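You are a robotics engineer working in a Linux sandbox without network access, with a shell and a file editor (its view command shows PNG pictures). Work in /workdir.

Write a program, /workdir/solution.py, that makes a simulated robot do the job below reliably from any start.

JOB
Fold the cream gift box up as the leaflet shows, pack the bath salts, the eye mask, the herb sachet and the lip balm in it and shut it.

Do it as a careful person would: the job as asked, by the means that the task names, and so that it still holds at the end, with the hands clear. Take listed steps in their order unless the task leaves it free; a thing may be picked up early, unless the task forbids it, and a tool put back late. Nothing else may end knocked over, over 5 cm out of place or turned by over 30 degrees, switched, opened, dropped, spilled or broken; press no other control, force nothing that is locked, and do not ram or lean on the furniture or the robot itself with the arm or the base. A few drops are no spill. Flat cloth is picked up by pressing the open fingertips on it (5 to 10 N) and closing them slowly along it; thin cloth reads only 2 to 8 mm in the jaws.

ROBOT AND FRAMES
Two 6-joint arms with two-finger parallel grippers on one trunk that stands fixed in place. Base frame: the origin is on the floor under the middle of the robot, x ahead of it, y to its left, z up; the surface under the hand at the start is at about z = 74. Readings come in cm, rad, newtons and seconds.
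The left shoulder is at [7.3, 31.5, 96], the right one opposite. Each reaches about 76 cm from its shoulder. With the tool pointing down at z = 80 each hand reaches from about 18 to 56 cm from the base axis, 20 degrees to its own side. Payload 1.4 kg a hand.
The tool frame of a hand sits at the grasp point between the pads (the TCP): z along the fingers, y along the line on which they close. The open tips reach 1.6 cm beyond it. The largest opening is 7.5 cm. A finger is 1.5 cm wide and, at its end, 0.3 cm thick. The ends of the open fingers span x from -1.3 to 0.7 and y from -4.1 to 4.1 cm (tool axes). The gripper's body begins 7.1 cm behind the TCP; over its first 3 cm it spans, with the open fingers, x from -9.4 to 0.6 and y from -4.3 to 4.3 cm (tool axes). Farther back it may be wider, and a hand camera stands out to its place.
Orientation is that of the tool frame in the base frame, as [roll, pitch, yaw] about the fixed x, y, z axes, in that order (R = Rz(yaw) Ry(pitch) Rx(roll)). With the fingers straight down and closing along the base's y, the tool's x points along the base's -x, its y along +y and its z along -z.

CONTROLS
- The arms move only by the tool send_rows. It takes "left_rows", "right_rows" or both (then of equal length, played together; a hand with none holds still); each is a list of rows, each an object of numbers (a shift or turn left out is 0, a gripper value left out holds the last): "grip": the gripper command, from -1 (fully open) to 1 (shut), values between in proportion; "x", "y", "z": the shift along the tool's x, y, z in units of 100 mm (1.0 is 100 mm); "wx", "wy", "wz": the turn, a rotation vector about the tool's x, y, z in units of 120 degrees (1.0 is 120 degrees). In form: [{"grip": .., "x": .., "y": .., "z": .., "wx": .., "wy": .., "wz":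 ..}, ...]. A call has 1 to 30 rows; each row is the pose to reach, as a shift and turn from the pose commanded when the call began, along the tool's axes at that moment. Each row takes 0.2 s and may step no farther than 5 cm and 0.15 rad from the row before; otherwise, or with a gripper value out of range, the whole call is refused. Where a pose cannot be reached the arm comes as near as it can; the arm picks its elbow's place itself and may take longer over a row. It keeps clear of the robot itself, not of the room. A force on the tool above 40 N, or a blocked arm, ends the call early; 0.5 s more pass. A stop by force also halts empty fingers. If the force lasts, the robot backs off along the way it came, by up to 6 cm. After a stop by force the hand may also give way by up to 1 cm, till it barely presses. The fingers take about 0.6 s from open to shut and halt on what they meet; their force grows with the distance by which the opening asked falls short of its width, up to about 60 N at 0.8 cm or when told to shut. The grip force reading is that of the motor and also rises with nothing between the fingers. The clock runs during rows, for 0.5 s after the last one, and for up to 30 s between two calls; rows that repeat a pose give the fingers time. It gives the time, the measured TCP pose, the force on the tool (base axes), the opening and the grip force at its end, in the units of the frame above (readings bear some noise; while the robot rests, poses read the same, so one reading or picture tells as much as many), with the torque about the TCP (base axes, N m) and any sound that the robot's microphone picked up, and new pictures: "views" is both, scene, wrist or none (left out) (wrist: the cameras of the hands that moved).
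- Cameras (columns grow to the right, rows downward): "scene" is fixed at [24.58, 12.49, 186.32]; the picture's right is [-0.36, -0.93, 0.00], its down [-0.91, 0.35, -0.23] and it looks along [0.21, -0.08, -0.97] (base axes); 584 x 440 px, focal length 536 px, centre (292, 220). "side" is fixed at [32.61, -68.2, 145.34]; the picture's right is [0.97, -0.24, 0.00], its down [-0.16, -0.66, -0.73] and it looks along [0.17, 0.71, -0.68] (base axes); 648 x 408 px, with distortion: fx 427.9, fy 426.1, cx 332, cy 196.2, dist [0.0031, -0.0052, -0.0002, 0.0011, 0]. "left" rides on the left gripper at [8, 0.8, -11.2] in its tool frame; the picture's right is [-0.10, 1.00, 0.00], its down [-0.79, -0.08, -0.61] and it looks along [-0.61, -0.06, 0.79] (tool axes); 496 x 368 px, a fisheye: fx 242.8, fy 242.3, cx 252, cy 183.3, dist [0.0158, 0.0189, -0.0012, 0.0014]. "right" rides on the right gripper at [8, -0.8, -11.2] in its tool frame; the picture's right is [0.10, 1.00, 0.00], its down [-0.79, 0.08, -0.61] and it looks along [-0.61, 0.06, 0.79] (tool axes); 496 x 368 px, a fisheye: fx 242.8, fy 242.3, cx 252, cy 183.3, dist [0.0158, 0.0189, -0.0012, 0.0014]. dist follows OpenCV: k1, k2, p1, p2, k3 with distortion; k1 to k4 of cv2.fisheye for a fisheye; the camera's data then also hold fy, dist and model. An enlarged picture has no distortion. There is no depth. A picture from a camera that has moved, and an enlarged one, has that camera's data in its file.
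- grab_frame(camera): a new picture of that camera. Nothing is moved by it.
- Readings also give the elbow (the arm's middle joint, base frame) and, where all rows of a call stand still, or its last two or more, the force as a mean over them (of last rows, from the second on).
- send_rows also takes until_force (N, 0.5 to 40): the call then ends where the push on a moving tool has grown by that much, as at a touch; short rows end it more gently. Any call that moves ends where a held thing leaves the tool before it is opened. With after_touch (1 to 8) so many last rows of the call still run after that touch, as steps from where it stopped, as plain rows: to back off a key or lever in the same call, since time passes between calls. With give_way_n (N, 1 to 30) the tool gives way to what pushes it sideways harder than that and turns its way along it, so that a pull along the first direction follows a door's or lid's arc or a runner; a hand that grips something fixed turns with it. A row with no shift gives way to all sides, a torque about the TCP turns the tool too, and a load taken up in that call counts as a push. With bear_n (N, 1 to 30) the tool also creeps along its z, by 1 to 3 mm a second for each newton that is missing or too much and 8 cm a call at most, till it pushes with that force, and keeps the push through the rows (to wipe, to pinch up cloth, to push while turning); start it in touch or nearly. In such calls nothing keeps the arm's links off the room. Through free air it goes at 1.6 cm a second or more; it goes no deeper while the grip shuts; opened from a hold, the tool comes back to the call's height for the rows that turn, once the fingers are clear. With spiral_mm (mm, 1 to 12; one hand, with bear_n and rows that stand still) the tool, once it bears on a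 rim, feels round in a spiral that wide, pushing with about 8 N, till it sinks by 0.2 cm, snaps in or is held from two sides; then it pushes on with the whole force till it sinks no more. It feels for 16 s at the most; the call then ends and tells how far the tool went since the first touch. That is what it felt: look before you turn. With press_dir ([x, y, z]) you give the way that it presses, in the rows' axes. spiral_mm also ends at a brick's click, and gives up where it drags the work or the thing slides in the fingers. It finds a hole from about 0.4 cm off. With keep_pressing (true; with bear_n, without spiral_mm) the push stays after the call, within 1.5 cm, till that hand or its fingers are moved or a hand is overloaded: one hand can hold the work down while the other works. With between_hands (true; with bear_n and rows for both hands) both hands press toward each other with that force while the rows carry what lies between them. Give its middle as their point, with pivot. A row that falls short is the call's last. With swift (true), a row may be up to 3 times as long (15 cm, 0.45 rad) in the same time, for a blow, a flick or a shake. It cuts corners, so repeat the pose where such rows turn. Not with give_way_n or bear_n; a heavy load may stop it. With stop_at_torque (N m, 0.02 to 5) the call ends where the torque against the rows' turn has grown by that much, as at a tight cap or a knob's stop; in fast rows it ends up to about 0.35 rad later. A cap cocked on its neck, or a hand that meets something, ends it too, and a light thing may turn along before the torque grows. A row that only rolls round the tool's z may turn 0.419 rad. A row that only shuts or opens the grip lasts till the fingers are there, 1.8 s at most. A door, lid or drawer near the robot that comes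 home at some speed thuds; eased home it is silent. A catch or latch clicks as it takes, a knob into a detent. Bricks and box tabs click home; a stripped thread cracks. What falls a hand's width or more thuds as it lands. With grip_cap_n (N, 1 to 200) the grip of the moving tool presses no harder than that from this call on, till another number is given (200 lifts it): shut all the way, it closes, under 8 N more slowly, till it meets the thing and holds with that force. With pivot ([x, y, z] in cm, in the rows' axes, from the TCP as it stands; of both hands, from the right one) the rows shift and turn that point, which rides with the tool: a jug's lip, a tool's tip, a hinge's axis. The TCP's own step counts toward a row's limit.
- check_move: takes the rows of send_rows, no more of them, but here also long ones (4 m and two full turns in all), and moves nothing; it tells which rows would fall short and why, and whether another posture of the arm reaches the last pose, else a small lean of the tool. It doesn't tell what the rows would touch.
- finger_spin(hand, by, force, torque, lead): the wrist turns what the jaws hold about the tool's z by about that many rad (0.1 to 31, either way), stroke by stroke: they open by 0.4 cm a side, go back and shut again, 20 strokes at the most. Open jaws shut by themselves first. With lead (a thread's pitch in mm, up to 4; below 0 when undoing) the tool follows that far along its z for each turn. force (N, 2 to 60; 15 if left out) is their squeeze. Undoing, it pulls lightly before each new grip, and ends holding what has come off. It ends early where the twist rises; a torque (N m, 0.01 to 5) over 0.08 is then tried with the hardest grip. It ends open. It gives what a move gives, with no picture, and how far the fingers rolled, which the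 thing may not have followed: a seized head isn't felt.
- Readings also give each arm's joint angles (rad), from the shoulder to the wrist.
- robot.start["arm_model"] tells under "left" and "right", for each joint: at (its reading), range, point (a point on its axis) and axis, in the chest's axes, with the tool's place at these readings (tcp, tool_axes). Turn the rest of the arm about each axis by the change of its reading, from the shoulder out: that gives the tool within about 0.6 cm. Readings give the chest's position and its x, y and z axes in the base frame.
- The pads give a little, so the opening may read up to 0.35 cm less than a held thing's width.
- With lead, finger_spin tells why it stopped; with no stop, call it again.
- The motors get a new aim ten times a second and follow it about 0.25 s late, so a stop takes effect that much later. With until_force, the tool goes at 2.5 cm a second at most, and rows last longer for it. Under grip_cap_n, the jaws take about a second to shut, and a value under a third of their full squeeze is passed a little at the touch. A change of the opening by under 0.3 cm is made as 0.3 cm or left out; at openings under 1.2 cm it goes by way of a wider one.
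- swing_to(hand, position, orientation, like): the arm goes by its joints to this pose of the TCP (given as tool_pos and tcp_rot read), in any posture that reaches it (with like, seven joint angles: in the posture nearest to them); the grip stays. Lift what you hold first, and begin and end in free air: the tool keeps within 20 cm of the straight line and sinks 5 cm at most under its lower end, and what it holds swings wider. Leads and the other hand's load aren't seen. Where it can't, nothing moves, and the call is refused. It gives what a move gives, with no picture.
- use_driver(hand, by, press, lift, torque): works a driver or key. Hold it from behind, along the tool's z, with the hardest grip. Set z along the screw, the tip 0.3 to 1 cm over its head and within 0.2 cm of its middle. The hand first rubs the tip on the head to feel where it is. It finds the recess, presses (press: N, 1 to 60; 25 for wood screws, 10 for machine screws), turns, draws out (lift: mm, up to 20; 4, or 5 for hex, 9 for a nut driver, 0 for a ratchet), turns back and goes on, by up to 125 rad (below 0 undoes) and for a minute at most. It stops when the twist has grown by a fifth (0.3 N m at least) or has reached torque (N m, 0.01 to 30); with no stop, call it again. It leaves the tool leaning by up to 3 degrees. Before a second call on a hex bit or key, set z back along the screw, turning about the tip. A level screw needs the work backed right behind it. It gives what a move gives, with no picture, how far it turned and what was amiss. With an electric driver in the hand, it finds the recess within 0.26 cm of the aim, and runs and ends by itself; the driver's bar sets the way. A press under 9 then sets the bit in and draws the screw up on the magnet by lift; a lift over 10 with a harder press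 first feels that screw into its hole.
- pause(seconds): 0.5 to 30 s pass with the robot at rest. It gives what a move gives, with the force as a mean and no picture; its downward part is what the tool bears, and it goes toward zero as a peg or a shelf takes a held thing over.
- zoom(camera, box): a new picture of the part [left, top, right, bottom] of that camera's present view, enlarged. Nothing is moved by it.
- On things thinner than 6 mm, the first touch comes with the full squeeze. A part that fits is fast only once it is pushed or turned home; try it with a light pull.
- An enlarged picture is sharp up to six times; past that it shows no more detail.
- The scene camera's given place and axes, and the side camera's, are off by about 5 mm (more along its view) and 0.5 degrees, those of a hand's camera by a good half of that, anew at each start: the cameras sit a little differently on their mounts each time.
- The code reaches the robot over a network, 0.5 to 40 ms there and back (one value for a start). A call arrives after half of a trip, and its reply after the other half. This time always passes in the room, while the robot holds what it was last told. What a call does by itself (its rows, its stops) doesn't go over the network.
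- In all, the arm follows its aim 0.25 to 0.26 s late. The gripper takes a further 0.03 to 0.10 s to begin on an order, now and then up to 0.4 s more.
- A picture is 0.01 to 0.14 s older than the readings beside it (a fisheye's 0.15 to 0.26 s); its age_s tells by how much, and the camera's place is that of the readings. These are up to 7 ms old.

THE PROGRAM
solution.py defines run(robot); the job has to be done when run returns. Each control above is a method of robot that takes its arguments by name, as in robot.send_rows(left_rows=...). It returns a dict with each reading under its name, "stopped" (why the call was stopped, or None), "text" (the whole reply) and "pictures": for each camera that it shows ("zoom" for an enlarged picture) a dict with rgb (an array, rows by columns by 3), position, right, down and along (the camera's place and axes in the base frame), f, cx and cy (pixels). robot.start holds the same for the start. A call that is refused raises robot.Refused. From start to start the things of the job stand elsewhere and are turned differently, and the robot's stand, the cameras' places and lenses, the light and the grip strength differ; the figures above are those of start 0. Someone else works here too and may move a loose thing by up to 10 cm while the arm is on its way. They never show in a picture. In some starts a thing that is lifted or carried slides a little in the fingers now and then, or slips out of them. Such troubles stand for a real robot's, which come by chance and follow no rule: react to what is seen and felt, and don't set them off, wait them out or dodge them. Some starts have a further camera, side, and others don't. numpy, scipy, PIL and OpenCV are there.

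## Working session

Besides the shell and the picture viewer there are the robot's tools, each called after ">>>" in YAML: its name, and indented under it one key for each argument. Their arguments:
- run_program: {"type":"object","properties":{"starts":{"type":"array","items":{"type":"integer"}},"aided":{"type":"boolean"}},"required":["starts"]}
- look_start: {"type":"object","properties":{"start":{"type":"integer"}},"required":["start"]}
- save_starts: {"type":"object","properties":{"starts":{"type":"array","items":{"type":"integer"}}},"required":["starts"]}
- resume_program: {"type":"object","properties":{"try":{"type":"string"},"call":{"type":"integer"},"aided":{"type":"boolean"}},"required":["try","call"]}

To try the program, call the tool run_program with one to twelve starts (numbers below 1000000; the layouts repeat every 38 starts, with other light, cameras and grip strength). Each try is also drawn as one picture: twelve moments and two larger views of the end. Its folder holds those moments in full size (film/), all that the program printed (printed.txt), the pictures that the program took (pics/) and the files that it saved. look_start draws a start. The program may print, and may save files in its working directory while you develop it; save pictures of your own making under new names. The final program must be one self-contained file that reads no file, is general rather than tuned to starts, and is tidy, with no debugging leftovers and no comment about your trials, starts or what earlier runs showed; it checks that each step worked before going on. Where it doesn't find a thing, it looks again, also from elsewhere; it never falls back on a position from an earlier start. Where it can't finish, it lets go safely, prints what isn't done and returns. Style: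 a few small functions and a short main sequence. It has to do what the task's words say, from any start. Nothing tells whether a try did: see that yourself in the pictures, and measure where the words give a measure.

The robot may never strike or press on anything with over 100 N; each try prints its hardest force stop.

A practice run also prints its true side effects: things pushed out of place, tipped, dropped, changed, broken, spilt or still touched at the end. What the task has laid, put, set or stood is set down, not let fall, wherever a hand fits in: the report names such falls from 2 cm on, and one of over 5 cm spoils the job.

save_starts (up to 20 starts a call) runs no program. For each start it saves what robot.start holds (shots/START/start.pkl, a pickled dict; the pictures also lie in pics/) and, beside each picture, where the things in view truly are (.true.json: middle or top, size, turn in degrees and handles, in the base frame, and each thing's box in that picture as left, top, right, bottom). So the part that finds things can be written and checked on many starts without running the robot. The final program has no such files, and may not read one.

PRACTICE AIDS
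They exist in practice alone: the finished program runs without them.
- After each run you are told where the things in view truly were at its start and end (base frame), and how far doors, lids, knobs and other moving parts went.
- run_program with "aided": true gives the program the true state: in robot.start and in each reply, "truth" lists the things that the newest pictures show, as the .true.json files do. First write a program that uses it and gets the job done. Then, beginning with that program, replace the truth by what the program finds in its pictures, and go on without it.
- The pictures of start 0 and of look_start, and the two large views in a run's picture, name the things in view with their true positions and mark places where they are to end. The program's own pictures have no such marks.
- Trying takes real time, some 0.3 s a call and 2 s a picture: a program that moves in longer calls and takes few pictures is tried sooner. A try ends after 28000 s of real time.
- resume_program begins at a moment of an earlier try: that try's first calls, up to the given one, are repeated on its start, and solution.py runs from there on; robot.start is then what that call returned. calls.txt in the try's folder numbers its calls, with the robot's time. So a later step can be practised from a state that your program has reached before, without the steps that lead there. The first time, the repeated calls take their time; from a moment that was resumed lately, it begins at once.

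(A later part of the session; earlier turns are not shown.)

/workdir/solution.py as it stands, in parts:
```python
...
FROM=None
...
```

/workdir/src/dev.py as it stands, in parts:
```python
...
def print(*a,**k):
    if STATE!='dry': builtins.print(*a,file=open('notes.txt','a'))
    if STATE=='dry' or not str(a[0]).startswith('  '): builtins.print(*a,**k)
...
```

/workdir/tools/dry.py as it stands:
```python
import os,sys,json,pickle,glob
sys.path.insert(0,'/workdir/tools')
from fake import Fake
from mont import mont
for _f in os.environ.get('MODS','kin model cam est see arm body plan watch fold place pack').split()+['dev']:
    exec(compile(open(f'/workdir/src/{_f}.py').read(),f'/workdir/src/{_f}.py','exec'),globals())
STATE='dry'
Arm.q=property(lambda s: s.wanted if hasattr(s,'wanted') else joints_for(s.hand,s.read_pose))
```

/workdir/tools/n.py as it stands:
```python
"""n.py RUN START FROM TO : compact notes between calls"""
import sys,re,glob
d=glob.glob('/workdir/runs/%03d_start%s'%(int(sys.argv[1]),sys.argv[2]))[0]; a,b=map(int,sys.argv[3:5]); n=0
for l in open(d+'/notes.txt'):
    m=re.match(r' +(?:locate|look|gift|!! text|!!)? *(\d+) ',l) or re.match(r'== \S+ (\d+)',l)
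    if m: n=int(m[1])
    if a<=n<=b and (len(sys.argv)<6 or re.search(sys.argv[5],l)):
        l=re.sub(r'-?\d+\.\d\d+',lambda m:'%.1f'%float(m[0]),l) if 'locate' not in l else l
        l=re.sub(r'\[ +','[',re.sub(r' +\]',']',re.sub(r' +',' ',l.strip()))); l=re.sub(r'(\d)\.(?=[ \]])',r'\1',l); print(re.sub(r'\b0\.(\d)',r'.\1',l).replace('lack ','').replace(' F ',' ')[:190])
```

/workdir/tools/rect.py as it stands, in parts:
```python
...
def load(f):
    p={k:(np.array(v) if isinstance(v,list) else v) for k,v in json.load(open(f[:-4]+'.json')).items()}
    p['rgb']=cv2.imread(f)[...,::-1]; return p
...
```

```bash
cd /workdir; cat src/est.py src/see.py
```

```text
# ---------------------------------------------------------------- what is known, and how well

CREASES = [name for name in PANELS if name != "floor"]
MOUNT = [0.3] * 3 + [0.007] * 3
SPREAD = {"left": [0.03] * 6, "right": [0.03] * 6, "left camera": MOUNT, "right camera": MOUNT,
          "scene camera": [0.6, 0.6, 1.2] + [0.01] * 3, "sway": [0.08] * 3 + [0.004] * 3,
          "box": [2.0, 2.0, 0.05, 0.1], "creases": [0.2] * len(CREASES)}


class Belief:
    """Kalman estimate of the joints' offsets, the cameras' mounts, the box's place and its creases' angles."""

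    def __init__(self):
        ends = np.cumsum([len(s) for s in SPREAD.values()])
        self.index = {name: np.arange(end - len(s), end) for (name, s), end in zip(SPREAD.items(), ends)}
        self.index.update({name: self.index["creases"][[k]] for k, name in enumerate(CREASES)})
        self.x = np.zeros(ends[-1])
        self.P = np.diag(np.concatenate(list(SPREAD.values())) ** 2)

    def __getitem__(self, name):
        return self.x[self.index[name]]

    def assume(self, name, value, spread):
        i = self.index[name]
        self.x[i], self.P[i, :], self.P[:, i] = value, 0, 0
        self.P[i, i] = np.square(spread)

    def doubt(self, name, spread):
        self.P[self.index[name], self.index[name]] += np.square(spread)

    def slopes(self, predict, names):
        """The prediction, and how it changes with each of the unknowns named."""
        base = predict()
        J = np.zeros((*base.shape, len(self.x)))
        for i in np.concatenate([self.index[name] for name in names]):
            self.x[i] += 1e-4
            J[..., i] = (predict() - base) / 1e-4
            self.x[i] -= 1e-4
        return base, J

    def fuse(self, before, J, miss, noise, slack=0.0):
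        """One step of a robust update of the estimate `before`. Returns the covariance that goes with it."""
        miss = miss + J @ (self.x - before)
        step, prior = self.x - before, np.linalg.inv(self.P)
        for wide in (4.0, 2.0, 1.0, 1.0):
            weight = 1 / noise ** 2 / (1 + ((miss - J @ step) / (wide * np.maximum(slack, noise))) ** 2)
            P = np.linalg.inv(prior + J.T @ (J * weight[:, None]))
            step = P @ J.T @ (weight * miss)
        self.x = before + step
        return P

    def learn(self, predict, names, seen, noise):
        base, J = self.slopes(predict, names)
        spread = np.sqrt(((J @ self.P) * J).sum(1))
        self.P = self.fuse(self.x.copy(), J, seen - base, np.full(len(J), noise), spread)

    @property
    def box(self):
        return placed(self["box"])

    @property
    def angles(self):
        return dict(zip(CREASES, self["creases"]))


CREAM = (0.335, 0.015)


class View:
    """A picture together with the way its camera's true pose follows from the belief."""

    def __init__(self, belief, pic, arm, blockers, tint, edge):
        self.belief, self.pic, self.arm, self.blockers = belief, pic, arm, blockers
        self.name, self.support = arm.hand if arm else "scene", np.zeros(len(CREASES))
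        self.q = arm.q if arm else None
        self.mount = inverse(arm.read_pose) @ camera_pose(pic) if arm else camera_pose(pic)
        self.unknowns = [self.name + " camera"] + ([self.name, "sway"] if arm else [])
        rgb = cv2.GaussianBlur(pic["rgb"].astype(np.float32), (0, 0), 0.7)
        self.light = rgb.mean(2)
        self.chroma = (np.log(rgb + 6) @ [[1, -0.5], [0, 1], [-1, -0.5]] - tint).astype(np.float32)
        self.slope = np.dstack(np.gradient(np.log(self.light + 20))[::-1])
        self.table = self.coloured((0, 0), (0.07, 0.05))
        self.cream = self.coloured(CREAM, (0.1, 0.07))
        (ahead, _, up), (x, _, z) = np.moveaxis(rays(pic) @ self.camera()[:3, :3].T, 2, 0), self.camera()[:3, 3]
        self.over_table = ((up < 0) & (ahead * (z - TABLE) > (x - edge) * up)).astype(np.float32)
        self.card = (self.cream - self.table) * self.over_table

    def coloured(self, chroma, tolerance):
        """For each pixel, from 0 to 1, whether it has this warmth and greenness, counted from the table's."""
        off = np.linalg.norm((self.chroma - chroma) / tolerance, axis=2)
        return (np.clip(4 - 3.5 * off, 0, 1) * (self.light > 40)).astype(np.float32)

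    def on_hand(self):
        return self.mount @ nudge(self.belief[self.name + " camera"])

    def camera(self):
        if not self.arm:
            return self.on_hand()
        return self.arm.true_pose(self.q) @ nudge(self.belief["sway"]) @ self.on_hand()

    def pixels(self, points):
        return pixels(self.pic, carry(inverse(self.camera()), points))

    def at(self, image, points):
        """An image's values where these points fall; 0 outside the picture."""
        return sample(image, self.pixels(points), cv2.BORDER_CONSTANT)

    def scale(self, points):
        """Pixels to the cm."""
        return self.pic["f"] / np.linalg.norm(points - self.camera()[:3, 3], axis=-1)

    def shows(self, points):
        """Which points lie in the picture, with no arm in front of them."""
        camera, size = self.camera(), np.array(self.light.shape[::-1])
        local, balls = carry(inverse(camera), points), carry(inverse(camera), self.blockers[:, :3])
        far, uv = np.linalg.norm(local, axis=1)[:, None], pixels(self.pic, local)
        along = np.clip(local / far @ balls.T, 0, far)
        past = np.sqrt(np.maximum((balls ** 2).sum(1) - 2 * along * (local / far @ balls.T) + along ** 2, 0))
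        hidden = (past < 1.15 * self.blockers[:, 3] + 0.2) & (np.linalg.norm(balls, axis=1) > self.blockers[:, 3] + 3)
        return ~hidden.any(1) & np.all((uv > 6) & (uv < size - 6), 1) & (local[:, 2] > 0.4 * far[:, 0])


def outline_samples():
    """Points along the panels' edges in the flat blank: panel number, place and outward direction."""
    found = []
    for k, (_, _, _, outline) in enumerate(PANELS.values()):
        corners = np.array(outline, float)
        sign = np.sign(cv2.contourArea(corners.astype(np.float32), True))
        for a, b in zip(corners, np.roll(corners, -1, 0)):
            along = unit(b - a)
            for s in np.arange(0.3, np.linalg.norm(b - a) - 0.2, 0.5):
                found.append([k, *(a + s * along), CARD / 2, sign * along[1], -sign * along[0], 0])
    found = np.array(found)
    return found[:, 0].astype(int), found[:, 1:4], found[:, 4:]


EDGE_PANEL, EDGE_POINT, EDGE_OUT = outline_samples()


def panel_poses(belief):
    return belief.box @ np.array(list(folded(belief.angles).values()))


def place_points(poses, points):
    return np.einsum("nij,nj->ni", poses[:, :3, :3], points) + poses[:, :3, 3]


def first_hits(poses, eye, points):
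    """For rays from the eye through the points, where each first meets a panel (1 is at the point)."""
    local = (np.vstack([eye, points]) - poses[:, None, :3, 3]) @ poses[:, :3, :3]
    start, ray = local[:, :1], local[:, 1:] - local[:, :1]
    t = (np.reshape([0.02, CARD - 0.02], (2, 1, 1)) - start[..., 2]) / (ray[..., 2] + 1e-9)
    cell = np.clip((start[..., :2] + t[..., None] * ray[..., :2] + 35) * 10, 0, 699).astype(int)
    hit = PANEL_MASKS[np.arange(len(poses))[:, None], cell[..., 1], cell[..., 0]] & (t > 0)
    return np.where(hit, t, np.inf).min((0, 1))


PANEL_MASKS = np.array([cv2.fillPoly(np.zeros((700, 700), np.uint8), [((np.array(o) + 35) * 160 - 8).astype(np.int32)], 1, shift=4)
                        for _, _, _, o in PANELS.values()])


def outlines(view):
    """The edge points that show against the table: panel, place in the blank, and outward direction in the picture."""
    poses, eye = panel_poses(view.belief), view.camera()[:3, 3]
    T = poses[EDGE_PANEL]
    middle = place_points(T, EDGE_POINT)
    local_eye = np.einsum("nji,nj->ni", T[:, :3, :3], eye - middle)
    far_face = -np.sign(local_eye[:, 2]) * np.sign((local_eye * EDGE_OUT).sum(1))
    points = EDGE_POINT + far_face[:, None] * UP * CARD / 2
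    along = np.cross(UP, EDGE_OUT)
    across = np.cross(along, local_eye)
    across *= (np.sign((across * EDGE_OUT).sum(1)) / np.linalg.norm(across, axis=1))[:, None]
    uv = view.pixels(place_points(T, points))
    tangent = view.pixels(place_points(T, points + 0.05 * along)) - uv
    normal = tangent[:, ::-1] * [1, -1] / (np.linalg.norm(tangent, axis=1)[:, None] + 1e-9)
    normal *= np.sign((normal * (view.pixels(place_points(T, points + 0.05 * across)) - uv)).sum(1))[:, None]
    clear = np.all([np.isinf(first_hits(poses, eye, place_points(T, points + gap * across))) for gap in (0.2, 0.7)], 0)
    keep = clear & view.shows(middle) & (sample(view.over_table, uv + 4 * normal) > 0.5)
    return EDGE_PANEL[keep], points[keep], normal[keep]


def nearest_edges(view, uv, normal, reach):
    """How far out along each normal the card ends in the picture, and whether it does."""
    s = np.arange(-reach.max() - 3, reach.max() + 3.01, 0.5)
    line = uv[:, None] + normal[:, None] * s[None, :, None]
    warmth, light = sample(view.chroma, line)[..., 0], sample(view.light, line)
    drop = (warmth[:, :-4] - warmth[:, 4:]) * (np.minimum(light[:, :-4], light[:, 4:]) > 55)
    k = (drop * (np.abs(s[2:-2]) <= reach[:, None]))[:, 1:-1].argmax(1) + 1
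    a, b, c = (drop[np.arange(len(k)), k + d] for d in (-1, 0, 1))
    return s[2:-2][k] + 0.25 * np.clip((a - c) / (a - 2 * b + c - 1e-9), -1, 1), b > 0.1


def fit_box(view):
    """Brings the belief in line with the box's outline in a picture. Returns the share of it that was found, and notes
    how well each panel is borne out."""
    belief = view.belief
    belief.assume("sway", 0, SPREAD["sway"])
    before = belief.x.copy()
    for most in (45, 25, 14, 8, 4, 3):
        panel, points, normal = outlines(view)
        if len(panel) < 10:
            return 0.0
        uv, J = belief.slopes(lambda: view.pixels(place_points(panel_poses(belief)[panel], points)),
                              view.unknowns + ["box", "creases"])
        J = np.einsum("ni,nij->nj", normal, J)
        reach = np.clip(2.5 * np.sqrt(((J @ belief.P) * J).sum(1)), 3, most)
        miss, found = nearest_edges(view, uv, normal, reach)
        P = belief.fuse(before, J[found], miss[found], np.ones(found.sum()), reach[found] / 4)
    belief.P, found = P, found & (np.abs(miss) < 1.5)
    view.support = np.bincount(panel, np.where(found, 3, -1), len(PANELS))[1:]
    return found.mean()


def fit_fingertips(view):
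    """Learns where the hand camera sits from the dark fingertips against the card."""
    half = view.arm.width / 2 + 0.17
    tips = np.array([[0.6, y, 0.03] for y in ((-half, half) if half > 2 else (0.0,))])

    def predict():
        return pixels(view.pic, carry(inverse(view.on_hand()), tips)).ravel()

    seen = []
    for u, v in predict().reshape(-1, 2):
        grid = np.stack(np.meshgrid(u + np.arange(-18, 18, 0.25), v + np.arange(-18, 30, 0.25)), -1)
        patch = sample(view.light, grid)
        dark = patch < np.mean(np.percentile(patch, [5, 70]))
        count, labels = cv2.connectedComponents(dark.astype(np.uint8))
        rows, columns = np.nonzero(labels == np.argmax(np.bincount(labels[-1], dark[-1], count)))
        if np.percentile(patch, 70) < 2 * np.percentile(patch, 5) or not 8 < rows.min() < 150:
            return False
        top = rows < rows.min() + 8
        seen += [grid[rows[top], columns[top], 0].mean(), grid[rows.min(), 0, 1]]
    view.belief.learn(predict, [view.name + " camera"], np.array(seen), 0.5)
    return True


# ---------------------------------------------------------------- reading the creases' angles

def lineage(name):
    return [name] + lineage(PANELS[name][0]) if name else []


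def covered(image, outlines_in_pixels):
    """The sum of an image over the area within the outlines."""
    mask = np.zeros(image.shape, np.uint8)
    for uv in outlines_in_pixels:
        cv2.fillPoly(mask, [np.round(np.clip(uv, -4000, 4000) * 8).astype(np.int32)], 1, shift=3)
    return cv2.mean(image, mask)[0] * cv2.countNonZero(mask)


def agreement(view, poses, moved):
    """How well a picture bears the panels out: by the card within their outline, and by the edges of the moved ones."""
    eye = view.camera()[:3, 3]
    uv = view.pixels(place_points(poses[EDGE_PANEL], EDGE_POINT))
    area = covered(view.card, [uv[EDGE_PANEL == k] for k in range(len(poses))]) / view.scale(poses[0, :3, 3]) ** 2
    T, out = np.tile(poses[EDGE_PANEL[moved]], (2, 1, 1)), np.tile(EDGE_OUT[moved], (2, 1))
    flat = np.vstack([EDGE_POINT[moved] + face * UP for face in (-CARD / 2, CARD / 2)])
    points = place_points(T, flat)
    seen = (view.shows(points) & (first_hits(poses, eye, place_points(T, flat + 0.12 * out)) > 1)).reshape(2, -1)
    uv = view.pixels(points)
    along = (view.pixels(place_points(T, flat + 0.1 * np.cross(UP, out))) - uv) * 10
    length, slope = np.linalg.norm(along, axis=1) + 1e-6, sample(view.slope, uv)
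    across = (np.abs(slope[:, 0] * along[:, 1] - slope[:, 1] * along[:, 0]) - 2 * np.abs((slope * along).sum(1))) / length
    weight = (seen / np.maximum(seen.sum(0), 1)).ravel() * length / view.scale(points)
    within = view.pixels(place_points(T, flat - 0.6 * out))
    breadth = np.abs(((within - uv) * along[:, ::-1]) @ [1, -1]) / length / view.scale(points)
    return area + weight @ (np.tanh(np.maximum(across, 0) / 0.03) - 0.25 - breadth * (1 - sample(view.cream, within)))


def climb(score, start, spread, rounds=12):
    """The best point near a start, found by drawing ever more narrowly round the best ones so far."""
    random, tried = np.random.default_rng(0), [(score(start), np.array(start))]
    shape = np.diag(np.square(spread) * np.ones(len(start)))
    for _ in range(rounds):
        tried += [(score(x), x) for x in random.multivariate_normal(tried[0][1], shape, 8 * len(start))]
        tried.sort(key=lambda pair: -pair[0])
        shape = 0.3 * shape + np.cov([x for _, x in tried[:3 * len(start)]], rowvar=False)
    return tried[0]


def read_creases(belief, views, likely):
    """Turns these creases, in thought, from their likely angles to where the pictures agree best with them."""
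    names, expected = list(likely), np.array(list(likely.values()), float)
    moved = np.array([bool(set(names) & set(lineage(name))) for name in PANELS])[EDGE_PANEL]

    def score(angles):
        poses = belief.box @ np.array(list(folded({**belief.angles, **dict(zip(names, angles))}).values()))
        return sum(agreement(view, poses, moved) for view in views) - np.log1p(((angles - expected) / 6) ** 2).sum()

    best = expected
    for one in [*np.eye(len(names), dtype=bool)[::-1]] * min(len(names), 2):
        best = max([best] + [np.where(one, angle, best) for angle in range(-15, 112, 3)], key=score)
    for name, angle in zip(names, climb(score, best, 7.0, 4 * min(len(names), 3))[1]):
        belief.assume(name, angle, 1.5)


# ---------------------------------------------------------------- finding things

LEAFLET = np.array([21.0, 9.65, 26.5])      # it stands like a tent: half its width, half its depth, its height
PAPER = (0.2, 0.0)
CORNERS = np.array(list(product((-0.5, 0.5), repeat=3)))


def plane(xs, ys, z):
    return np.stack(np.meshgrid(xs, ys, [z], indexing="ij"), -1)[:, :, 0]


def table_edge(view):
    """How far ahead the table begins: the farthest line across the picture of those near the robot."""
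    xs = np.arange(10, 42, 0.2)
    picture = sample(view.pic["rgb"], view.pixels(plane(xs, np.arange(-60, 50, 0.5), TABLE))).astype(float)
    step = np.percentile(np.linalg.norm(picture[4:] - picture[:-4], axis=2), 45, axis=1)
    last = np.nonzero(step >= min(max(0.22 * step.max(), 9), step.max()))[0].max()
    return xs[2 + np.argmax(step * (np.abs(np.arange(len(step)) - last) < 6))]


def table_tint(view, edge):
    """The table's colour as this camera shows it."""
    points = plane(edge + np.arange(3, 32), np.arange(-55, 55), TABLE).reshape(-1, 3)
    chroma = view.at(view.chroma, points)[view.shows(points)]
    return np.median(chroma[np.argsort(chroma[:, 0])][len(chroma) // 10:len(chroma) * 3 // 10], 0)


def best_place(view, image, points, weights, xs, ys, turns, z=TABLE):
    """Where a thing's weighted points show best in an image, and how well (1 at most)."""
    def score(place):
        return view.at(image, carry(placed([*place[:2], z, np.radians(place[2])]), points)) @ weights / np.abs(weights).sum()

    starts = sorted((max(product(xs, ys, [yaw]), key=score) for yaw in turns), key=score)[-3:]
    found, (x, y, yaw) = max((climb(score, start, [1.5, 1.5, 6]) for start in starts), key=lambda pair: pair[0])
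    return found, np.array([x, y, z, np.radians(yaw)])


def find_box(view, xs, ys, turns):
    poses = np.array(list(folded(view.belief.angles).values()))[EDGE_PANEL[::3]]
    points = np.vstack([place_points(poses, (EDGE_POINT + out * EDGE_OUT)[::3]) for out in (-2.0, -0.5, 0.5)])
    return best_place(view, view.card, points, np.repeat([1, 1, -1], len(poses)), xs, ys, turns)[1]


def find_leaflet(view, edge):
    """The room that the leaflet takes up."""
    face = [[x, v - 1, v] for x, v in product(np.linspace(-0.96, 0.96, 14), np.linspace(0.03, 0.97, 10))]
    beside = [[x, -1.08, 0] for x in np.linspace(-1, 1, 30)] + [[x, v - 1, v] for x, v in product((-1.04, 1.04), np.linspace(0, 1, 10))]
    _, place = best_place(view, view.coloured(PAPER, (0.06, 0.05)) - view.table, np.array(face + beside) * LEAFLET,
                          np.repeat([1, -1], [len(face), len(beside)]), edge + np.arange(39, 78, 3), range(-45, 25, 4), range(-130, -49, 10))
    balls = np.array([[x, side * (1 - v), v] for x, side, v in product(np.linspace(-1, 1, 11), (1, -1), np.linspace(0.04, 1, 7))])
    return np.pad(carry(placed(place), balls * (LEAFLET - 1.5)), ((0, 0), (0, 1)), constant_values=2.6)


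def gift_image(view, name):
    """1 where a picture has a gift's colour, and -1 where it shows the table, the board or the card."""
    along, across = np.moveaxis(view.chroma @ turn(UP, GIFTS[name].hue)[:2, :2], 2, 0)
    own = np.clip((along - 0.13 - 2.2 * np.abs(across)) / 0.08, 0, 1)
    return (own - (1 - own) * view.coloured((0.17, 0.0), (0.3, 0.09))).astype(np.float32)


def gift_fit(view, image, pose, size):
    """The area (square cm) of a gift's colour within its outline at that pose, less that of the ground."""
    return covered(image, [cv2.convexHull(view.pixels(carry(pose, CORNERS * size)).astype(np.float32))]) / view.scale(pose[:3, 3]) ** 2


def find_gift(view, name, ground):
    """Where a picture shows a gift, if it does. ground(x, y) is the height of what it would lie on."""
    image, size = gift_image(view, name), np.array(GIFTS[name].size)
    points = plane(np.arange(12, 84, 0.5), np.arange(-55, 60, 0.5), TABLE + 2)
    x, y, _ = points.reshape(-1, 3)[cv2.blur(np.maximum(view.at(image, points), 0), (9, 9)).argmax()]
    z = ground(x, y) + size[2] / 2
    area, (x, y, yaw) = max((climb(lambda p: gift_fit(view, image, placed([*p[:2], z, p[2]]), size), (x, y, yaw), (0.7, 0.7, 0.4))
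                             for yaw in (0, 1, 2)), key=lambda pair: pair[0])
    view.area = area / size[0] / size[1]
    return np.array([x, y, z, yaw]) if area > 0.5 * size[0] * size[1] else None


def find_in_hand(view, name, held):
    """The hand's pose in the frame of the gift that it holds, which may have slid or tilted between the pads."""
    image, pose = gift_image(view, name), view.arm.pose

    def slid(x, z, pitch):
        return held @ rigid(turn([0, 1, 0], 10 * pitch), [x, 0, z])

    def score(by):
        return gift_fit(view, image, pose @ inverse(slid(*by)), GIFTS[name].size) - 1.5 * np.log1p(np.square(by) / 0.25).sum()

    return slid(*climb(score, np.zeros(3), 0.6)[1])
```

```bash
cd /workdir; python3 tools/n.py 84 40 353 410; echo; python3 tools/n.py 84 47 345 420
```

```text
locate 353 [.64, .8] moved .1 left [.26 -.08 -.36] off -.6 -.7 -.8
locate 353 [.7, .81] moved .0 left [-0 -.01 -.01] off -.7 -.7 -.8
look 353 expected f=45 | off -.7 -.7 -.8 f=48(47)
== up 353 t=622
== real 793 cpu 71 [36.5 -12.0 205.2] off -.7 -.7 -.8 | f=47 s+=79 top=1 fE+=87 inner=1 s-=81 fE-=83 bE+=84 bE-=79 wing+=1
plan 2.6 at [36.5 -12.0 205.2] right (-1, -2, 15, 35, 112) pin stay 1.8s
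locate 359 [.99, .79] moved .1 right [.05 .06 -.21] off -.7 -.7 -.7
363 48>48 1>5 10>5 | s 79 81 e 87 83 w .2 [-1.4 -12.4 5.8] [-.0 -.1 -.0] [0 0 0]
365 35>39 10>10 112>108 | s 79 82 e 91 87 w .2 [-1.4 -10.7 4] [-.1 -.1 .1] [0 0 0]
locate 370 [.54, .66] moved .3 right [.35 -.75 .12] off -.8 -.6 -.4 f=66(43) top=21(2) inner=-7(62)
locate 370 [.55, .89] moved .1 right [-.04 .15 -.07] off -.7 -.6 -.5 top=7(2) inner=53(62)
look 370 expected f=42 top=2 inner=58 | off -.7 -.6 -.5 f=45(43) top=7(2) inner=53(62)
plan .5 at [36.7 -12.3 205.5] left (-4, -1, 25) pin [0 2.5] [.1 .1 1.0] [.7 -.7 -0] .4s
locate 373 [.6, .83] moved .1 right [-.36 .05 .23] off -.7 -.7 -.6 top=7(2) inner=53(62)
locate 380 [.67, .56] moved .0 left [-.27 .18 0] off -.7 -.7 -.6 top=7(2) inner=53(62)
382 44>43 7>2 53>62 | s 79 82 e 87 83 w 4.3 [3.9 -14.7 6.1] [.1 .1 -.0] [-.4 1 0]
383 52>54 8>2 55>67 | s 79 82 e 87 83 w 4.3 [3.9 -12.3 6.4] [.1 -.2 -.1] [-0 -.7 .3]
384 60>62 8>2 56>68 | s 79 81 e 87 84 w 4.3 [3.8 -11.1 6.6] [.2 -.3 -.1] [0 -.7 .5]
385 68>69 9>2 58>69 | s 79 81 e 87 85 w 4.3 [3.8 -10.1 6.6] [.2 -.2 -.2] [-0 -.7 .8]
386 76>76 9>2 59>69 | s 79 81 e 87 87 w 4.3 [3.7 -8.9 6.5] [.3 -.3 -.3] [-0 -.7 1.1]
387 78>78 6>4 69>76 | s 79 80 e 87 87 w 3.2 [3.9 -7.9 6.3] [.1 -.2 -.2] [-0 -.9 1.1]
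388 81>82 3>4 78>79 | s 79 80 e 88 88 w 3.2 [3.7 -7.4 5.9] [.3 -.2 -.3] [-0 -1.4 1.2]
389 88>89 4>5 79>83 | s 79 80 e 89 89 w 3.5 [3.8 -6.7 5.4] [.2 -.1 -.1] [-0 -1.8 1.5]
390 86>90 4>5 87>85 | s 79 80 e 90 90 w 3.5 [3.8 -6.6 5.4] [.2 -.4 -.3] [-0 -1.8 1.4]
391 85>89 5>6 95>94 | s 79 80 e 89 89 w 3.5 [3.8 -6.7 5.1] [.2 -.4 -.2] [0 0 4.5]
392 85>89 6>6 100>96 | s 80 80 e 89 89 w 3.5 [3.8 -6.8 5.1] [.2 -.4 -.5] [0 1.1 5.7]
393 85>90 8>7 104>104 | s 81 81 e 90 90 w 3.5 [3.9 -6.9 4.8] [.1 -.5 -.3] [-0 1.9 7.3]
394 85>90 14>10 108>105 | s 81 81 e 90 90 w 3.5 [3.9 -7.0 4.8] [.1 -.5 -.7] [0 2.7 8.5]
395 85>90 19>12 112>107 | s 82 82 e 90 90 w 3.5 [3.9 -7 4.8] [.1 -.6 -.9] [0 3.4 10.3]
396 85>90 19>13 112>108 | s 82 82 e 90 90 w 3.5 [4.0 -7.0 4.7] [.0 -.6 -.9] [-0 4.1 11.9]
397 85>90 24>16 117>110 | s 83 83 e 90 90 w 3.5 [4.0 -7.1 4.6] [.0 -.7 -1.1] [-0 4.6 13.5]
398 85>90 24>18 117>112 | s 83 83 e 90 90 w 3.5 [4.0 -7.2 4.5] [.0 -.6 -1.0] [-0 5 14.6]
399 85>90 30>23 121>112 | s 84 84 e 90 90 w 3.5 [4.0 -7.3 4.4] [.0 -.7 -1.1] [-0 5.3 15.6]
400 85>89 30>26 121>113 | s 84 84 e 90 90 w 3.5 [4.0 -7.3 4.1] [.0 -.7 -.9] [-0 5.6 16.2]
402 90>91 77>58 102>121 90>90 90>90 88>88 88>88 | s 88 88 e 90 90 w .9 [4.0 -7.4 3.0] [.0 -.1 -.6] [3.3 1.2 19.3]
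!! 403 heard click, click
!! text 403 ['heard: click, click']
403 90>90 77>80 102>100 90>90 90>90 88>89 88>89 | s 89 89 e 90 90 w 1.6 [3.9 -7.6 2.4] [.1 .1 .0] [.1 .9 20.3]
locate 407 [.54, .6] moved .3 left [.23 .09 -.19] off -.7 -.5 -1.1
locate 407 [.56, .83] moved .1 left [.03 .01 -.02] off -.7 -.4 -1.2
look 407 expected | off -.7 -.4 -1.2
== front 407 t=706
== real 898 cpu 82 [36.7 -12.1 204.9] off -.7 -.4 -1.2 | f=90 s+=89 top=80 fE+=90 inner=99 s-=89 fE-=90 bE+=84 bE-=79 wing+=1
plan 3.8 at [37 -12 175.0] left ('side+', -3, -30, 1, 33) pin [0 9.9] [.1 .5 .9] [1 -.2 -0] 1.5s
plan 3.2 at [37 -8 175.0] left ('side+', -3, -30, 1, 33) pin [0 9.9] [.1 .5 .9] [1 -.2 -0] 1.7s

locate 345 [.95, .58] moved .0 left [.29 .11 -.39] off .1 .2 .2 fE-=82(77)
locate 345 [.96, .61] moved .0 left [.01 .02 -.01] off .1 .2 .2 fE-=82(77)
look 345 expected f=45 | off .1 .2 .2 f=47(46) fE-=82(77)
== up 345 t=576
== real 751 cpu 55 [39.7 -16.3 185.2] off .1 .2 .2 fE-=82(77) | fE+=88 inner=1 top=1 f=46 s+=80 fE-=77 bE+=86 s-=77 bE-=79
plan 1.4 at [39.7 -16.3 185.2] right (-1, 0, 15, 22, 125) pin stay 1.7s
locate 351 [.75, .73] moved .1 right [-.08 .41 -.32] off .1 .3 .3 fE-=82(77)
356 47>45 2>6 9>6 | s 80 77 e 88 77 w .2 [.7 -12.2 5.7] [-.1 -.4 -.0] [0 0 0]
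358 22>14 10>9 125>132 | s 80 77 e 88 81 w .2 [.8 -11.4 2.2] [-.3 -.1 .8] [0 0 0]
locate 363 [.93, .52] moved .7 right [.56 -.47 .22] off .1 .2 .3 inner=106(76) top=-31(2) fE-=82(77)
locate 363 [.93, .53] moved .1 right [-.13 .07 -.05] off .1 .2 .4 inner=61(76) top=16(2) fE-=82(77)
look 363 expected f=42 top=2 inner=65 | off .1 .2 .4 inner=61(76) top=16(2) f=36(34) fE-=82(77)
plan 1.1 at [37 -12 190.0] left (-6.3, -1, 25) pin [0 2.5] [.3 .2 .9] [.6 -.8 -0] .4s
locate 366 [.97, .51] moved .0 right [.08 -.36 .08] off .1 .2 .4 inner=60(76) top=17(2) fE-=82(77)
locate 376 [.97, .35] moved .3 right [-.1 -.23 .17] off .1 .1 .7 inner=60(76) top=17(1) fE-=82(77)
locate 376 [.98, .35] moved .0 right [0 .01 -.04] off .1 .1 .7 inner=60(76) top=17(1) fE-=82(77)
look 376 expected | off .1 .1 .7 inner=60(76) top=17(1) fE-=82(77)
slid True [37 -12 74.0 190.0] [37.1 -12.2 74.0 189.7]
plan 1.2 at [37.1 -12.2 189.7] left (-6.3, -1, 25) pin [0 2.5] [.3 .2 .9] [.6 -.8 -0] .4s
locate 379 [.97, .7] moved .1 right [.2 .13 -.07] off .1 .1 .7 inner=61(76) top=18(1)
locate 386 [.79, .47] moved .1 left [-.32 .22 .14] off .0 .2 .7 inner=61(76) top=18(1)
390 35>32 18>1 61>76 | s 79 83 e 88 77 w 4.3 [6.5 -14.9 5.3] [-.2 .2 0] [-.4 1.2 -0]
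391 43>44 18>2 62>84 | s 79 81 e 88 78 w 4.3 [6.2 -12.7 5.8] [.1 -.0 -.2] [0 -.7 .3]
392 51>51 19>2 63>84 | s 79 80 e 88 79 w 4.3 [6.2 -11.8 6.0] [.1 .1 -.2] [0 -.7 .6]
393 59>58 19>3 64>88 | s 79 79 e 88 81 w 4.3 [6.1 -10.4 6.2] [.2 -.3 -.3] [-0 -.7 .8]
394 68>59 20>3 65>94 | s 79 79 e 88 81 w 4.3 [6.1 -9.4 6.2] [.2 -.3 -.4] [0 -.9 1.1]
395 76>61 20>4 67>99 | s 79 78 e 88 82 w 4.3 [6.1 -8.4 5.8] [.2 -.3 -.3] [-0 -1.4 1.4]
396 82>70 12>3 73>97 | s 79 78 e 88 85 w 3.7 [6.2 -7.9 5.8] [.1 .2 -.3] [-0 -1.6 1.6]
397 88>78 4>3 79>96 | s 79 78 e 88 94 w 3.7 [6.3 -7.2 5.5] [0 .4 -.1] [0 -1.7 2.3]
398 86>81 4>3 87>95 | s 79 79 e 88 98 w 3.7 [6.3 -6.9 5.5] [.0 -.1 -.4] [0 -1.8 3.2]
399 85>82 5>3 95>96 | s 79 79 e 88 100 w 3.7 [6.2 -6.8 5.5] [.1 -.4 -.6] [0 -1.1 4.4]
400 85>83 6>4 100>96 | s 80 80 e 88 101 w 3.7 [6.3 -6.8 5.6] [.0 -.4 -.9] [0 .1 6.6]
401 85>83 6>4 100>97 | s 80 80 e 89 101 w 3.7 [6.2 -6.7 5.5] [.1 -.5 -.9] [0 1.2 8.6]
402 85>85 8>4 104>98 | s 80 81 e 91 103 w 3.7 [6.2 -6.7 5.5] [.1 -.7 -1.1] [0 2.2 10.5]
403 85>85 8>4 104>98 | s 80 82 e 91 103 w 3.8 [6.2 -6.7 5.5] [.1 -.7 -1.1] [0 3.2 11.9]
!! 404 stopped stopped in row 2 (left hand): the force on the tool passed its limit at 40 N (the readings are from after the stop); the commanded pose is now the measured one
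406 85>88 14>12 108>126 | s 88 88 e 89 89 w 3.7 [6.3 -6.9 3.0] [-.1 -.2 -.1] [0 4 13.6]
407 85>90 19>20 112>133 | s 88 88 e 90 90 w 3.8 [6 -7.7 2.3] [.3 .0 1.5] [0 3.5 12.7]
408 85>90 24>22 117>133 | s 88 88 e 90 90 w 3.7 [6.1 -7.7 2.3] [.2 -.1 1.2] [0 2.5 12]
409 85>90 30>22 121>132 | s 88 88 e 90 90 w 3.7 [6.1 -7.7 2.4] [.2 -.3 .9] [0 2 11.2]
411 90>91 77>58 102>121 90>90 90>90 88>89 88>89 | s 89 89 e 90 90 w .9 [6.1 -7.8 2.4] [.2 .3 .0] [1.6 -2.1 19.4]
412 90>90 77>65 102>114 90>90 90>90 88>88 88>88 | s 88 88 e 90 90 w 1.6 [6.1 -8 2.4] [.2 .6 .0] [.4 -1.1 20.9]
413 90>90 77>66 102>114 90>90 90>90 88>88 88>88 | s 88 88 e 90 90 w .9 [6.1 -7.8 2.4] [.2 .3 .0] [-3.5 1.7 20.6]
!! 414 heard click, click
!! text 414 ['heard: click, click']
414 90>90 77>80 102>100 90>90 90>90 88>89 88>89 | s 89 89 e 90 90 w 1.6 [6.2 -8.0 2.3] [.1 .6 .1] [-3.5 1.1 20.3]
locate 418 [.93, .32] moved .4 left [.02 .23 -.28] off -.0 .2 .1
look 418 expected | off -.0 .2 .1
== front 418 t=683
== real 885 cpu 66 [37 -11.9 189.1] off -.0 .2 .1 | fE+=90 inner=100 top=79 f=90 s+=89 fE-=90 bE+=85 s-=89 bE-=79
plan 3.5 at [37 -12 175.0] left ('side+', -3, -30, 1, 33) pin [0 9.9] [.1 .5 .9] [1 -.2 -0] 1.6s
plan 2.9 at [37 -8 175.0] left ('side+', -3, -30, 1, 33) pin [0 9.9] [.1 .5 .9] [1 -.2 -0] 1.6s
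```

```bash
cd /workdir; for s in 40 47 38 49 57; do echo "--- $s"; grep -A1 -E '^== (front|back|lid|pack|shut|trouble)' runs/084_start$s/notes.txt | grep -v '^--' | sed 's/real.*cpu [0-9]*//' | paste - - | cut -c1-260; done
```

```text
--- 40
== front 407 t=706	  ==  [ 36.72 -12.12 204.86] off -0.7 -0.4 -1.2  | f=90 s+=89 top=80 fE+=90 inner=99 s-=89 fE-=90 bE+=84 bE-=79 wing+=1
== back 474 t=832	  ==  [ 36.98  -8.32 174.33] off -0.6 -0.8 -0.7 inner=102(107) | f=90 s+=88 top=72 fE+=90 inner=107 b=37 s-=88 fE-=90 bE+=85 bE-=79 wing+=1 lid=29 flap=9
== lid 566 t=1053	  ==  [ 37.96 -10.42 165.1 ] off -0.8 -1.2 -0.9 inner=102(107) b=35(16) lid=3(28) flap=99(76) | f=90 s+=88 top=72 fE+=90 inner=107 b=16 s-=88 fE-=90 bE+=85 bE-=83 wing+=89 lid=28 flap=76 wing-=87
== pack 1819 t=3132	  ==  [ 38.39 -10.76 164.42] off -0.9 -1.3 -1.6 top=66(72) inner=102(107) b=26(15) fE-=86(90) lid=18(28) flap=94(76) | f=90 s+=88 top=72 fE+=90 inner=107 b=15 s-=88 fE-=90 bE+=84 bE-=79 wing+=89 lid=28 flap=76 wing-=87
== trouble 1951 t=3424	  ==  [ 29.23 -40.03 300.21] off 0.6 0.4 93.2 f=3(90) s+=90(79) top=62(72) fE+=85(90) inner=104(62) b=92(61) s-=89(80) bE-=87(82) lid=5(30) flap=-6(172) wing-=83(70) | f=90 s+=79 top=72 fE+=90 inner=62 b=61 s-=80 fE-=83 bE+=85 bE-=82 win
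--- 47
== front 418 t=683	  ==  [ 37.   -11.93 189.08] off -0.0 0.2 0.1  | fE+=90 inner=100 top=79 f=90 s+=89 fE-=90 bE+=85 s-=89 bE-=79
== back 484 t=804	  ==  [ 36.48  -8.18 174.03] off 0.1 0.1 0.0 inner=102(71) top=73(41) f=91(52) s+=88(82) fE-=90(82) flap=20(10) | fE+=86 inner=71 top=41 f=52 s+=82 fE-=82 bE+=85 s-=83 b=32 lid=32 bE-=79 wing-=1 flap=10
== lid 620 t=1187	  ==  [ 34.9  -14.07 164.74] off -0.1 0.0 0.7 fE+=91(87) inner=96(66) top=7(40) f=55(49) s+=80(72) fE-=91(81) b=31(16) wing+=91(84) lid=8(29) bE-=85(79) flap=101(78) | fE+=87 inner=66 top=40 f=49 s+=72 fE-=81 bE+=85 s-=83 b=16 wing+=84 lid=29
== pack 729 t=1348	  ==  [ 34.85 -14.08 164.7 ] off -0.1 0.0 0.7 fE+=91(87) inner=93(66) top=10(40) f=53(49) s+=80(72) fE-=90(81) b=30(16) wing+=91(84) lid=13(29) bE-=85(79) flap=95(78) | fE+=87 inner=66 top=40 f=49 s+=72 fE-=81 bE+=85 s-=83 b=16 wing+=84 lid=
== trouble 868 t=1564	  ==  [ 32.53 -24.64 149.05] off 0.3 0.8 0.0 fE+=91(84) inner=97(72) top=13(43) f=48(30) s+=75(68) fE-=91(76) b=91(45) wing+=91(35) lid=90(45) bE-=80(89) wing-=83(34) flap=28(78) | fE+=84 inner=72 top=43 f=30 s+=68 fE-=76 bE+=88 s-=79 b=4
--- 38
== front 407 t=682	  ==  [ 37.18 -11.95 188.16] off -0.8 -1.2 -2.9 top=77(83) inner=102(96) | s+=89 fE+=90 bE+=86 f=90 top=83 inner=96 s-=89 fE-=90 bE-=84
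== back 475 t=807	  ==  [ 36.36 -12.15 175.  ] off -0.8 -1.3 -3.0 top=75(83) inner=102(96) | s+=89 fE+=90 bE+=87 f=90 top=83 b=34 inner=96 lid=29 s-=89 flap=11 wing-=1 fE-=90 bE-=84
== lid 556 t=1016	  ==  [ 42.05  -8.98 139.39] off -0.7 -1.4 -2.6 top=71(83) inner=102(96) lid=21(26) flap=91(79) fE-=85(90) | s+=89 fE+=90 bE+=86 f=90 top=83 b=12 inner=96 wing+=88 lid=26 s-=89 flap=79 wing-=89 fE-=90 bE-=84
== pack 682 t=1198	  ==  [ 41.84  -9.65 138.79] off -0.9 -1.7 -3.2 fE+=85(90) bE+=81(86) top=68(83) inner=102(96) flap=87(79) fE-=84(90) | s+=89 fE+=90 bE+=86 f=90 top=83 b=12 inner=96 wing+=88 lid=26 s-=89 flap=79 wing-=89 fE-=90 bE-=84
== trouble 752 t=1370	  ==  [ 34.89 -16.18 188.44] off -0.9 -1.3 -2.6 top=60(83) b=-19(4) inner=103(96) lid=64(26) s-=94(89) flap=-21(79) wing-=99(89) fE-=85(90) | s+=89 fE+=90 bE+=86 f=90 top=83 b=4 inner=96 wing+=88 lid=26 s-=89 flap=79 wing-=89 fE-=90 bE-=8
--- 49
== front 375 t=624	  ==  [ 35.79 -11.12 185.85] off -0.0 -0.3 -0.2 top=77(82) inner=102(98) | fE+=90 f=90 top=82 inner=98 s+=89 fE-=90 bE+=87 s-=89 wing+=1 bE-=81
== back 440 t=740	  ==  [ 36.56  -8.33 174.89] off -0.0 -0.2 -0.1 top=73(81) inner=102(98) | fE+=90 f=90 top=81 inner=98 s+=89 fE-=90 bE+=87 s-=89 b=32 flap=9 lid=34 wing-=1 wing+=1 bE-=81
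== lid 531 t=971	  ==  [ 37.22 -10.06 179.69] off 0.0 -0.3 -0.3 top=61(81) inner=103(98) fE-=86(90) b=21(16) flap=91(78) lid=27(31) | fE+=90 f=90 top=81 inner=98 s+=89 fE-=90 bE+=87 s-=89 b=16 flap=78 lid=31 wing-=88 wing+=88 bE-=82
== pack 653 t=1143	  ==  [ 37.29 -10.16 179.51] off 0.1 -0.4 -0.5 top=56(81) inner=103(98) fE-=86(90) bE+=83(87) | fE+=90 f=90 top=81 inner=98 s+=89 fE-=90 bE+=87 s-=89 b=16 flap=78 lid=31 wing-=88 wing+=88 bE-=81
== trouble 711 t=1272	  ==  [ 36.61  -9.91 177.44] off 0.0 -0.5 -0.6 top=56(81) inner=103(98) bE+=85(90) bE-=85(90) | fE+=90 f=90 top=81 inner=98 s+=91 fE-=90 bE+=90 s-=92 b=90 flap=59 lid=83 wing-=89 wing+=88 bE-=90
--- 57
== front 371 t=603	  ==  [ 37.62 -13.23 202.97] off -0.4 -0.6 -2.0 top=77(82) inner=102(97) | fE+=90 s+=89 f=90 top=82 inner=97 bE+=85 fE-=90 s-=89 bE-=86
== back 436 t=731	  ==  [ 37.09  -8.27 175.17] off -0.3 -1.0 -1.8 top=76(82) inner=102(97) | fE+=90 s+=89 f=90 top=82 inner=97 bE+=85 b=40 fE-=90 s-=89 lid=19 flap=9 bE-=86
== lid 526 t=964	  ==  [ 36.99 -13.87 165.44] off -1.4 -0.9 -1.6 top=77(82) inner=102(97) fE-=84(90) | fE+=90 s+=89 f=90 top=82 inner=97 bE+=85 b=18 fE-=90 s-=89 wing+=84 lid=22 flap=78 bE-=86 wing-=89
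== pack 879 t=1475	  ==  [ 37.06 -13.99 165.31] off -1.3 -0.9 -1.7 fE+=85(90) top=71(82) inner=102(97) fE-=85(90) | fE+=90 s+=89 f=90 top=82 inner=97 bE+=85 b=18 fE-=90 s-=89 wing+=84 lid=22 flap=78 bE-=86 wing-=89
== trouble 949 t=1637	  ==  [ 38.15 -16.88 184.51] off -0.6 -0.8 -2.5 fE+=85(90) top=72(82) inner=102(97) bE+=90(86) b=41(45) wing+=80(85) lid=47(43) flap=70(78) wing-=51(89) | fE+=90 s+=89 f=90 top=82 inner=97 bE+=86 b=45 fE-=90 s-=89 wing+=85 lid=43 flap=78 
```

```bash
cd /workdir; python3 tools/n.py 84 47 419 484; cat > tools/tr.py <<'E'
"""tr.py RUN START FROM TO names : true angles when they change"""
import sys,glob,pickle,numpy as np
d=glob.glob('/workdir/runs/%03d_start%s'%(int(sys.argv[1]),sys.argv[2]))[0]; a,b=map(int,sys.argv[3:5])
S={'s+':'right side','s-':'left side','fE+':'right front ear','fE-':'left front ear','bE+':'right back ear','bE-':'left back ear','f':'front wall','top':'wall top','inner':'inner wall','b':'back wall','lid':'lid','w+':'right lid wing','w-':'left lid wing','flap':'lid flap'}
last=None;T={}
for r in pickle.load(open(d+'/log.pkl','rb'))['log']:
    T.update({t['name']:t for t in r.get('truth',[])})
    if not a<=r['n']<=b: continue
    v=np.array([T.get('cream gift box '+S[k],{}).get('now',np.nan) for k in sys.argv[5].split(',')])
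    if last is None or np.abs(v-last).max()>float(sys.argv[6] if len(sys.argv)>6 else 2):
        B=T['cream gift box']; print(r['n'],v.round(0),np.round(B['centre'],1),B['yaw'],B.get('tilt',''),'F',r.get('left_force'),r.get('right_force'),r.get('left_width'),r.get('right_width')); last=v
E
python3 tools/tr.py 84 47 418 484 f,top,inner,s+,s-,b; python3 tools/tr.py 84 40 407 474 f,top,inner,s+,s-,b
```

```text
locate 424 [.97, .61] moved .1 right [-.03 -.14 -.17] off .1 .2 -.1
locate 434 [.96, .7] moved .6 right [-.54 -.03 -.14] off .1 .1 .7
look 434 expected | off .1 .1 .7
slid True [37 -8 74.0 175.0] [36.6 -8.2 74.0 174.8]
plan 3.0 at [36.6 -8.2 174.8] left ('side+', -3, -30, 1, 33) pin [0 9.9] [.1 .5 .9] [1 -.2 -0] 1.7s
locate 437 [.97, .95] moved .0 right [-.12 -.11 .19] off .1 .1 .7 top=75(79)
locate 443 [.96, .42] moved .0 left [-.03 -.11 .02] off .1 .1 .7 top=74(79)
449 89>89 0>-0 [8.5 -2.8 1.7] [.1 -.3 .0] [0 0 0]
451 89>89 33>32 [8.6 -.7 7.7] [.0 .2 -.2] [0 0 0]
locate 459 [.93, .42] moved .3 left [.08 .15 -.06] off .1 .1 .2 inner=102(109) top=74(70)
locate 459 [.92, .42] moved .0 left [-.01 .01 -.02] off .1 .1 .2 inner=102(109)
look 459 expected s+=89 b=12 | off .1 .1 .2 inner=102(109) s+=88(88) b=13(11)
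plan 1.3 at [36.4 -8.2 174.2] right (1, 30, -3, -15) pin [5.5 0] [-0 -.4 .9] [1 -0 -0] 4.0s
locate 463 [.97, .82] moved .0 left [-.01 -.04 .08] off .1 .2 .3 inner=102(109)
locate 469 [.95, .7] moved .1 right [-.11 -.18 .14] off .0 .1 .3 inner=102(109)
475 13>11 -1>2 30>29 [-1.9 28.5 5.7] [-.6 -.1 -.7] [0 0 0]
477 22>21 66>64 12>20 [-2 13.4 18.4] [-.5 -.7 -.2] [0 0 0]
479 88>68 18>39 0>3 [-1.8 4.6 20.7] [-.7 -1.0 .1] [0 0 0]
locate 484 [.94, .64] moved .3 right [.17 .17 -.02] off .1 .1 .0 inner=102(71) top=73(41) f=91(52) s+=88(82) fE-=90(82) flap=4(10)
locate 484 [.87, .5] moved .1 right [-.07 -.05 -.01] off .1 .1 .0 inner=102(71) top=73(41) f=91(52) s+=88(82) fE-=90(82) flap=20(10)
look 484 expected b=44 lid=31 flap=10 | off .1 .1 .0 inner=102(71) top=73(41) f=91(52) s+=88(82) fE-=90(82) b=35(32) lid=30(32) flap=20(10)
== back 484 t=804
== real 1044 cpu 90 [36.5 -8.2 174.0] off .1 .1 .0 inner=102(71) top=73(41) f=91(52) s+=88(82) fE-=90(82) flap=20(10) | fE+=86 inner=71 top=41 f=52 s+=82 fE-=82 bE+=85 s-=83 b=32 lid=32 bE-=
plan 1.6 at [36.5 -8.2 174.0] right (42, 27) pin stay .2s
418 [ 90.  79. 100.  89.  89.   0.] [ 37.  -12.1  74.1] -171.0 0 F None None None None
450 [ 90.  71. 108.  89.  89.  30.] [36.4 -9.5 78.5] 174.0 32 F [-3.7, 9.7, -2.1] [0.3, 1.7, 22.3] 0.22 0.0
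451 [ 90.  70. 109.  89.  89.  32.] [36.4 -9.5 78.4] 174.0 32 F [-2.2, 6.5, -1.0] [0.1, 1.1, 22.7] 0.22 0.0
452 [ 90.  70. 109.  88.  89.  14.] [36.5 -8.5 76. ] 174.0 14 F [3.4, -3.6, 0.4] [-0.4, -0.8, 22.1] 0.22 0.0
455 [ 90.  70. 109.  88.  89.  11.] [36.3 -8.3 74.2] 174.0 0 F [2.6, -3.4, -2.0] [-0.5, -1.7, -2.5] 0.22 0.0
476 [52. 41. 73. 84. 88. 21.] [36.4 -8.3 74.1] 174.0 0 F [-0.5, -1.3, 23.8] [-5.0, -3.6, 1.0] 0.0 0.22
478 [52. 41. 71. 82. 88. 68.] [36.4 -8.3 74.1] 174.0 0 F [0.4, -0.7, 22.9] [-5.0, -6.3, -5.2] 0.0 0.22
480 [52. 41. 71. 82. 88. 32.] [36.4 -8.3 74.2] 174.0 0 F [-1.7, -1.2, 23.8] [5.5, -0.8, 1.9] 0.0 0.22
482 [52. 41. 71. 82. 83. 32.] [36.4 -8.3 74.1] 174.0 0 F [0.3, 0.3, 24.3] [-0.8, 2.5, -4.2] 0.0 2.5
407 [90. 80. 99. 89. 89.  0.] [ 37.4 -11.7  74.1] -154.0 0 F None None None None
440 [ 90.  73. 106.  89.  88.  28.] [37.5 -8.6 78.7] 176.0 32 F [-3.2, 8.4, -2.0] [-0.2, 1.9, 24.0] 0.19 0.0
441 [ 90.  72. 107.  89.  88.  32.] [37.5 -8.6 78.4] 176.0 32 F [-1.8, 5.1, -1.3] [-0.5, 0.5, 23.7] 0.19 0.0
442 [ 90.  72. 107.  88.  88.  14.] [37.6 -7.6 76. ] 176.0 14 F [3.2, -7.1, -1.7] [0.1, 0.1, 23.8] 0.19 0.0
445 [ 90.  72. 107.  88.  88.  11.] [37.7 -7.4 74.2] 176.0 0 F [2.7, -4.1, -1.1] [1.9, 0.4, -2.5] 0.19 0.0
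466 [ 90.  72. 107.  88.  88.  26.] [37.6 -7.4 74.1] 176.0 0 F [-0.3, 0.4, 25.7] [-9.2, -3.6, -2.0] 0.0 0.22
468 [ 90.  72. 107.  88.  88.  77.] [37.7 -7.4 74.1] 176.0 0 F [-0.9, 0.8, 24.6] [-4.2, -5.5, -5.5] 0.0 0.22
470 [ 90.  72. 107.  88.  88.  38.] [37.6 -7.5 74.2] 175.0 0 F [-1.1, 0.4, 24.6] [5.1, 2.3, 0.8] 0.0 0.22
```

```bash
cd /workdir; cat tools/views.py | head -60; python3 tools/views.py 84:47:459,463,469 2>&1 | tail
```

```text
"""stored views with truth"""
import os
exec(open('/workdir/tools/dry.py').read().replace('Arm.q=property','_q=property'))
def opened(run,s):
    w=Dev(Fake(int(s)%38)); w.L=pickle.load(open('/workdir/runs/%03d_start%s/log.pkl'%(int(run),s),'rb')); return w,w.L['views']
def reset(w,v):
    w.belief.x,w.belief.P=v['x'].copy(),v['P'].copy(); w.__dict__.update(copy.deepcopy(v['more'])); w.robot.T=v['T']; w.robot.n=v['n']
    for a,st in zip(w.arms,v['arms']): a.__dict__.update(st)
    w.holder=next((a for a in w.arms if a.hand==v['holder']),None)
def restore(w,v,belief=True):
    if belief: reset(w,v)
    return seen(w,dict(v['pic'],rgb=cv2.imdecode(v['jpg'],1)),next((a for a in w.arms if a.hand==v['hand']),None))
def draw(view,size=(480,360)):
    im=view.pic['rgb'][...,::-1].copy(); P=panel_poses(view.belief); pts=place_points(P[EDGE_PANEL],EDGE_POINT)
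    vis=first_hits(P,view.camera()[:3,3],place_points(P[EDGE_PANEL],EDGE_POINT+.15*EDGE_OUT))>.98
    for u,s in zip(view.pixels(pts)[vis],view.shows(pts)[vis]): cv2.circle(im,tuple(int(round(x)) for x in np.clip(u,-99,999)),1,(0,0,255) if s else (255,80,0),-1)
    return cv2.resize(im,size)
def grey(im,size=(480,360)): return cv2.resize(cv2.cvtColor((im*127+128).clip(0,255).astype(np.uint8),cv2.COLOR_GRAY2BGR),size)
if __name__=='__main__' and sys.argv[0].endswith('views.py'):
    ims=[]
    for a in sys.argv[1:]:
        r,s,ns=a.split(':'); w,V=opened(r,s)
        for n in ns.split(','):
            v=restore(w,min(V,key=lambda v:abs(v['n']-int(n.rstrip('c'))))); ims+=[draw(v)]+[grey(v.card)]*n.endswith('c')
    mont(ims,'/tmp/m.png',2 if len(ims)<5 else 3)
```

```bash
cd /workdir; python3 tools/views.py 84:47:458,462,463,468 2>&1 | tail
```

```text
(no output)
```

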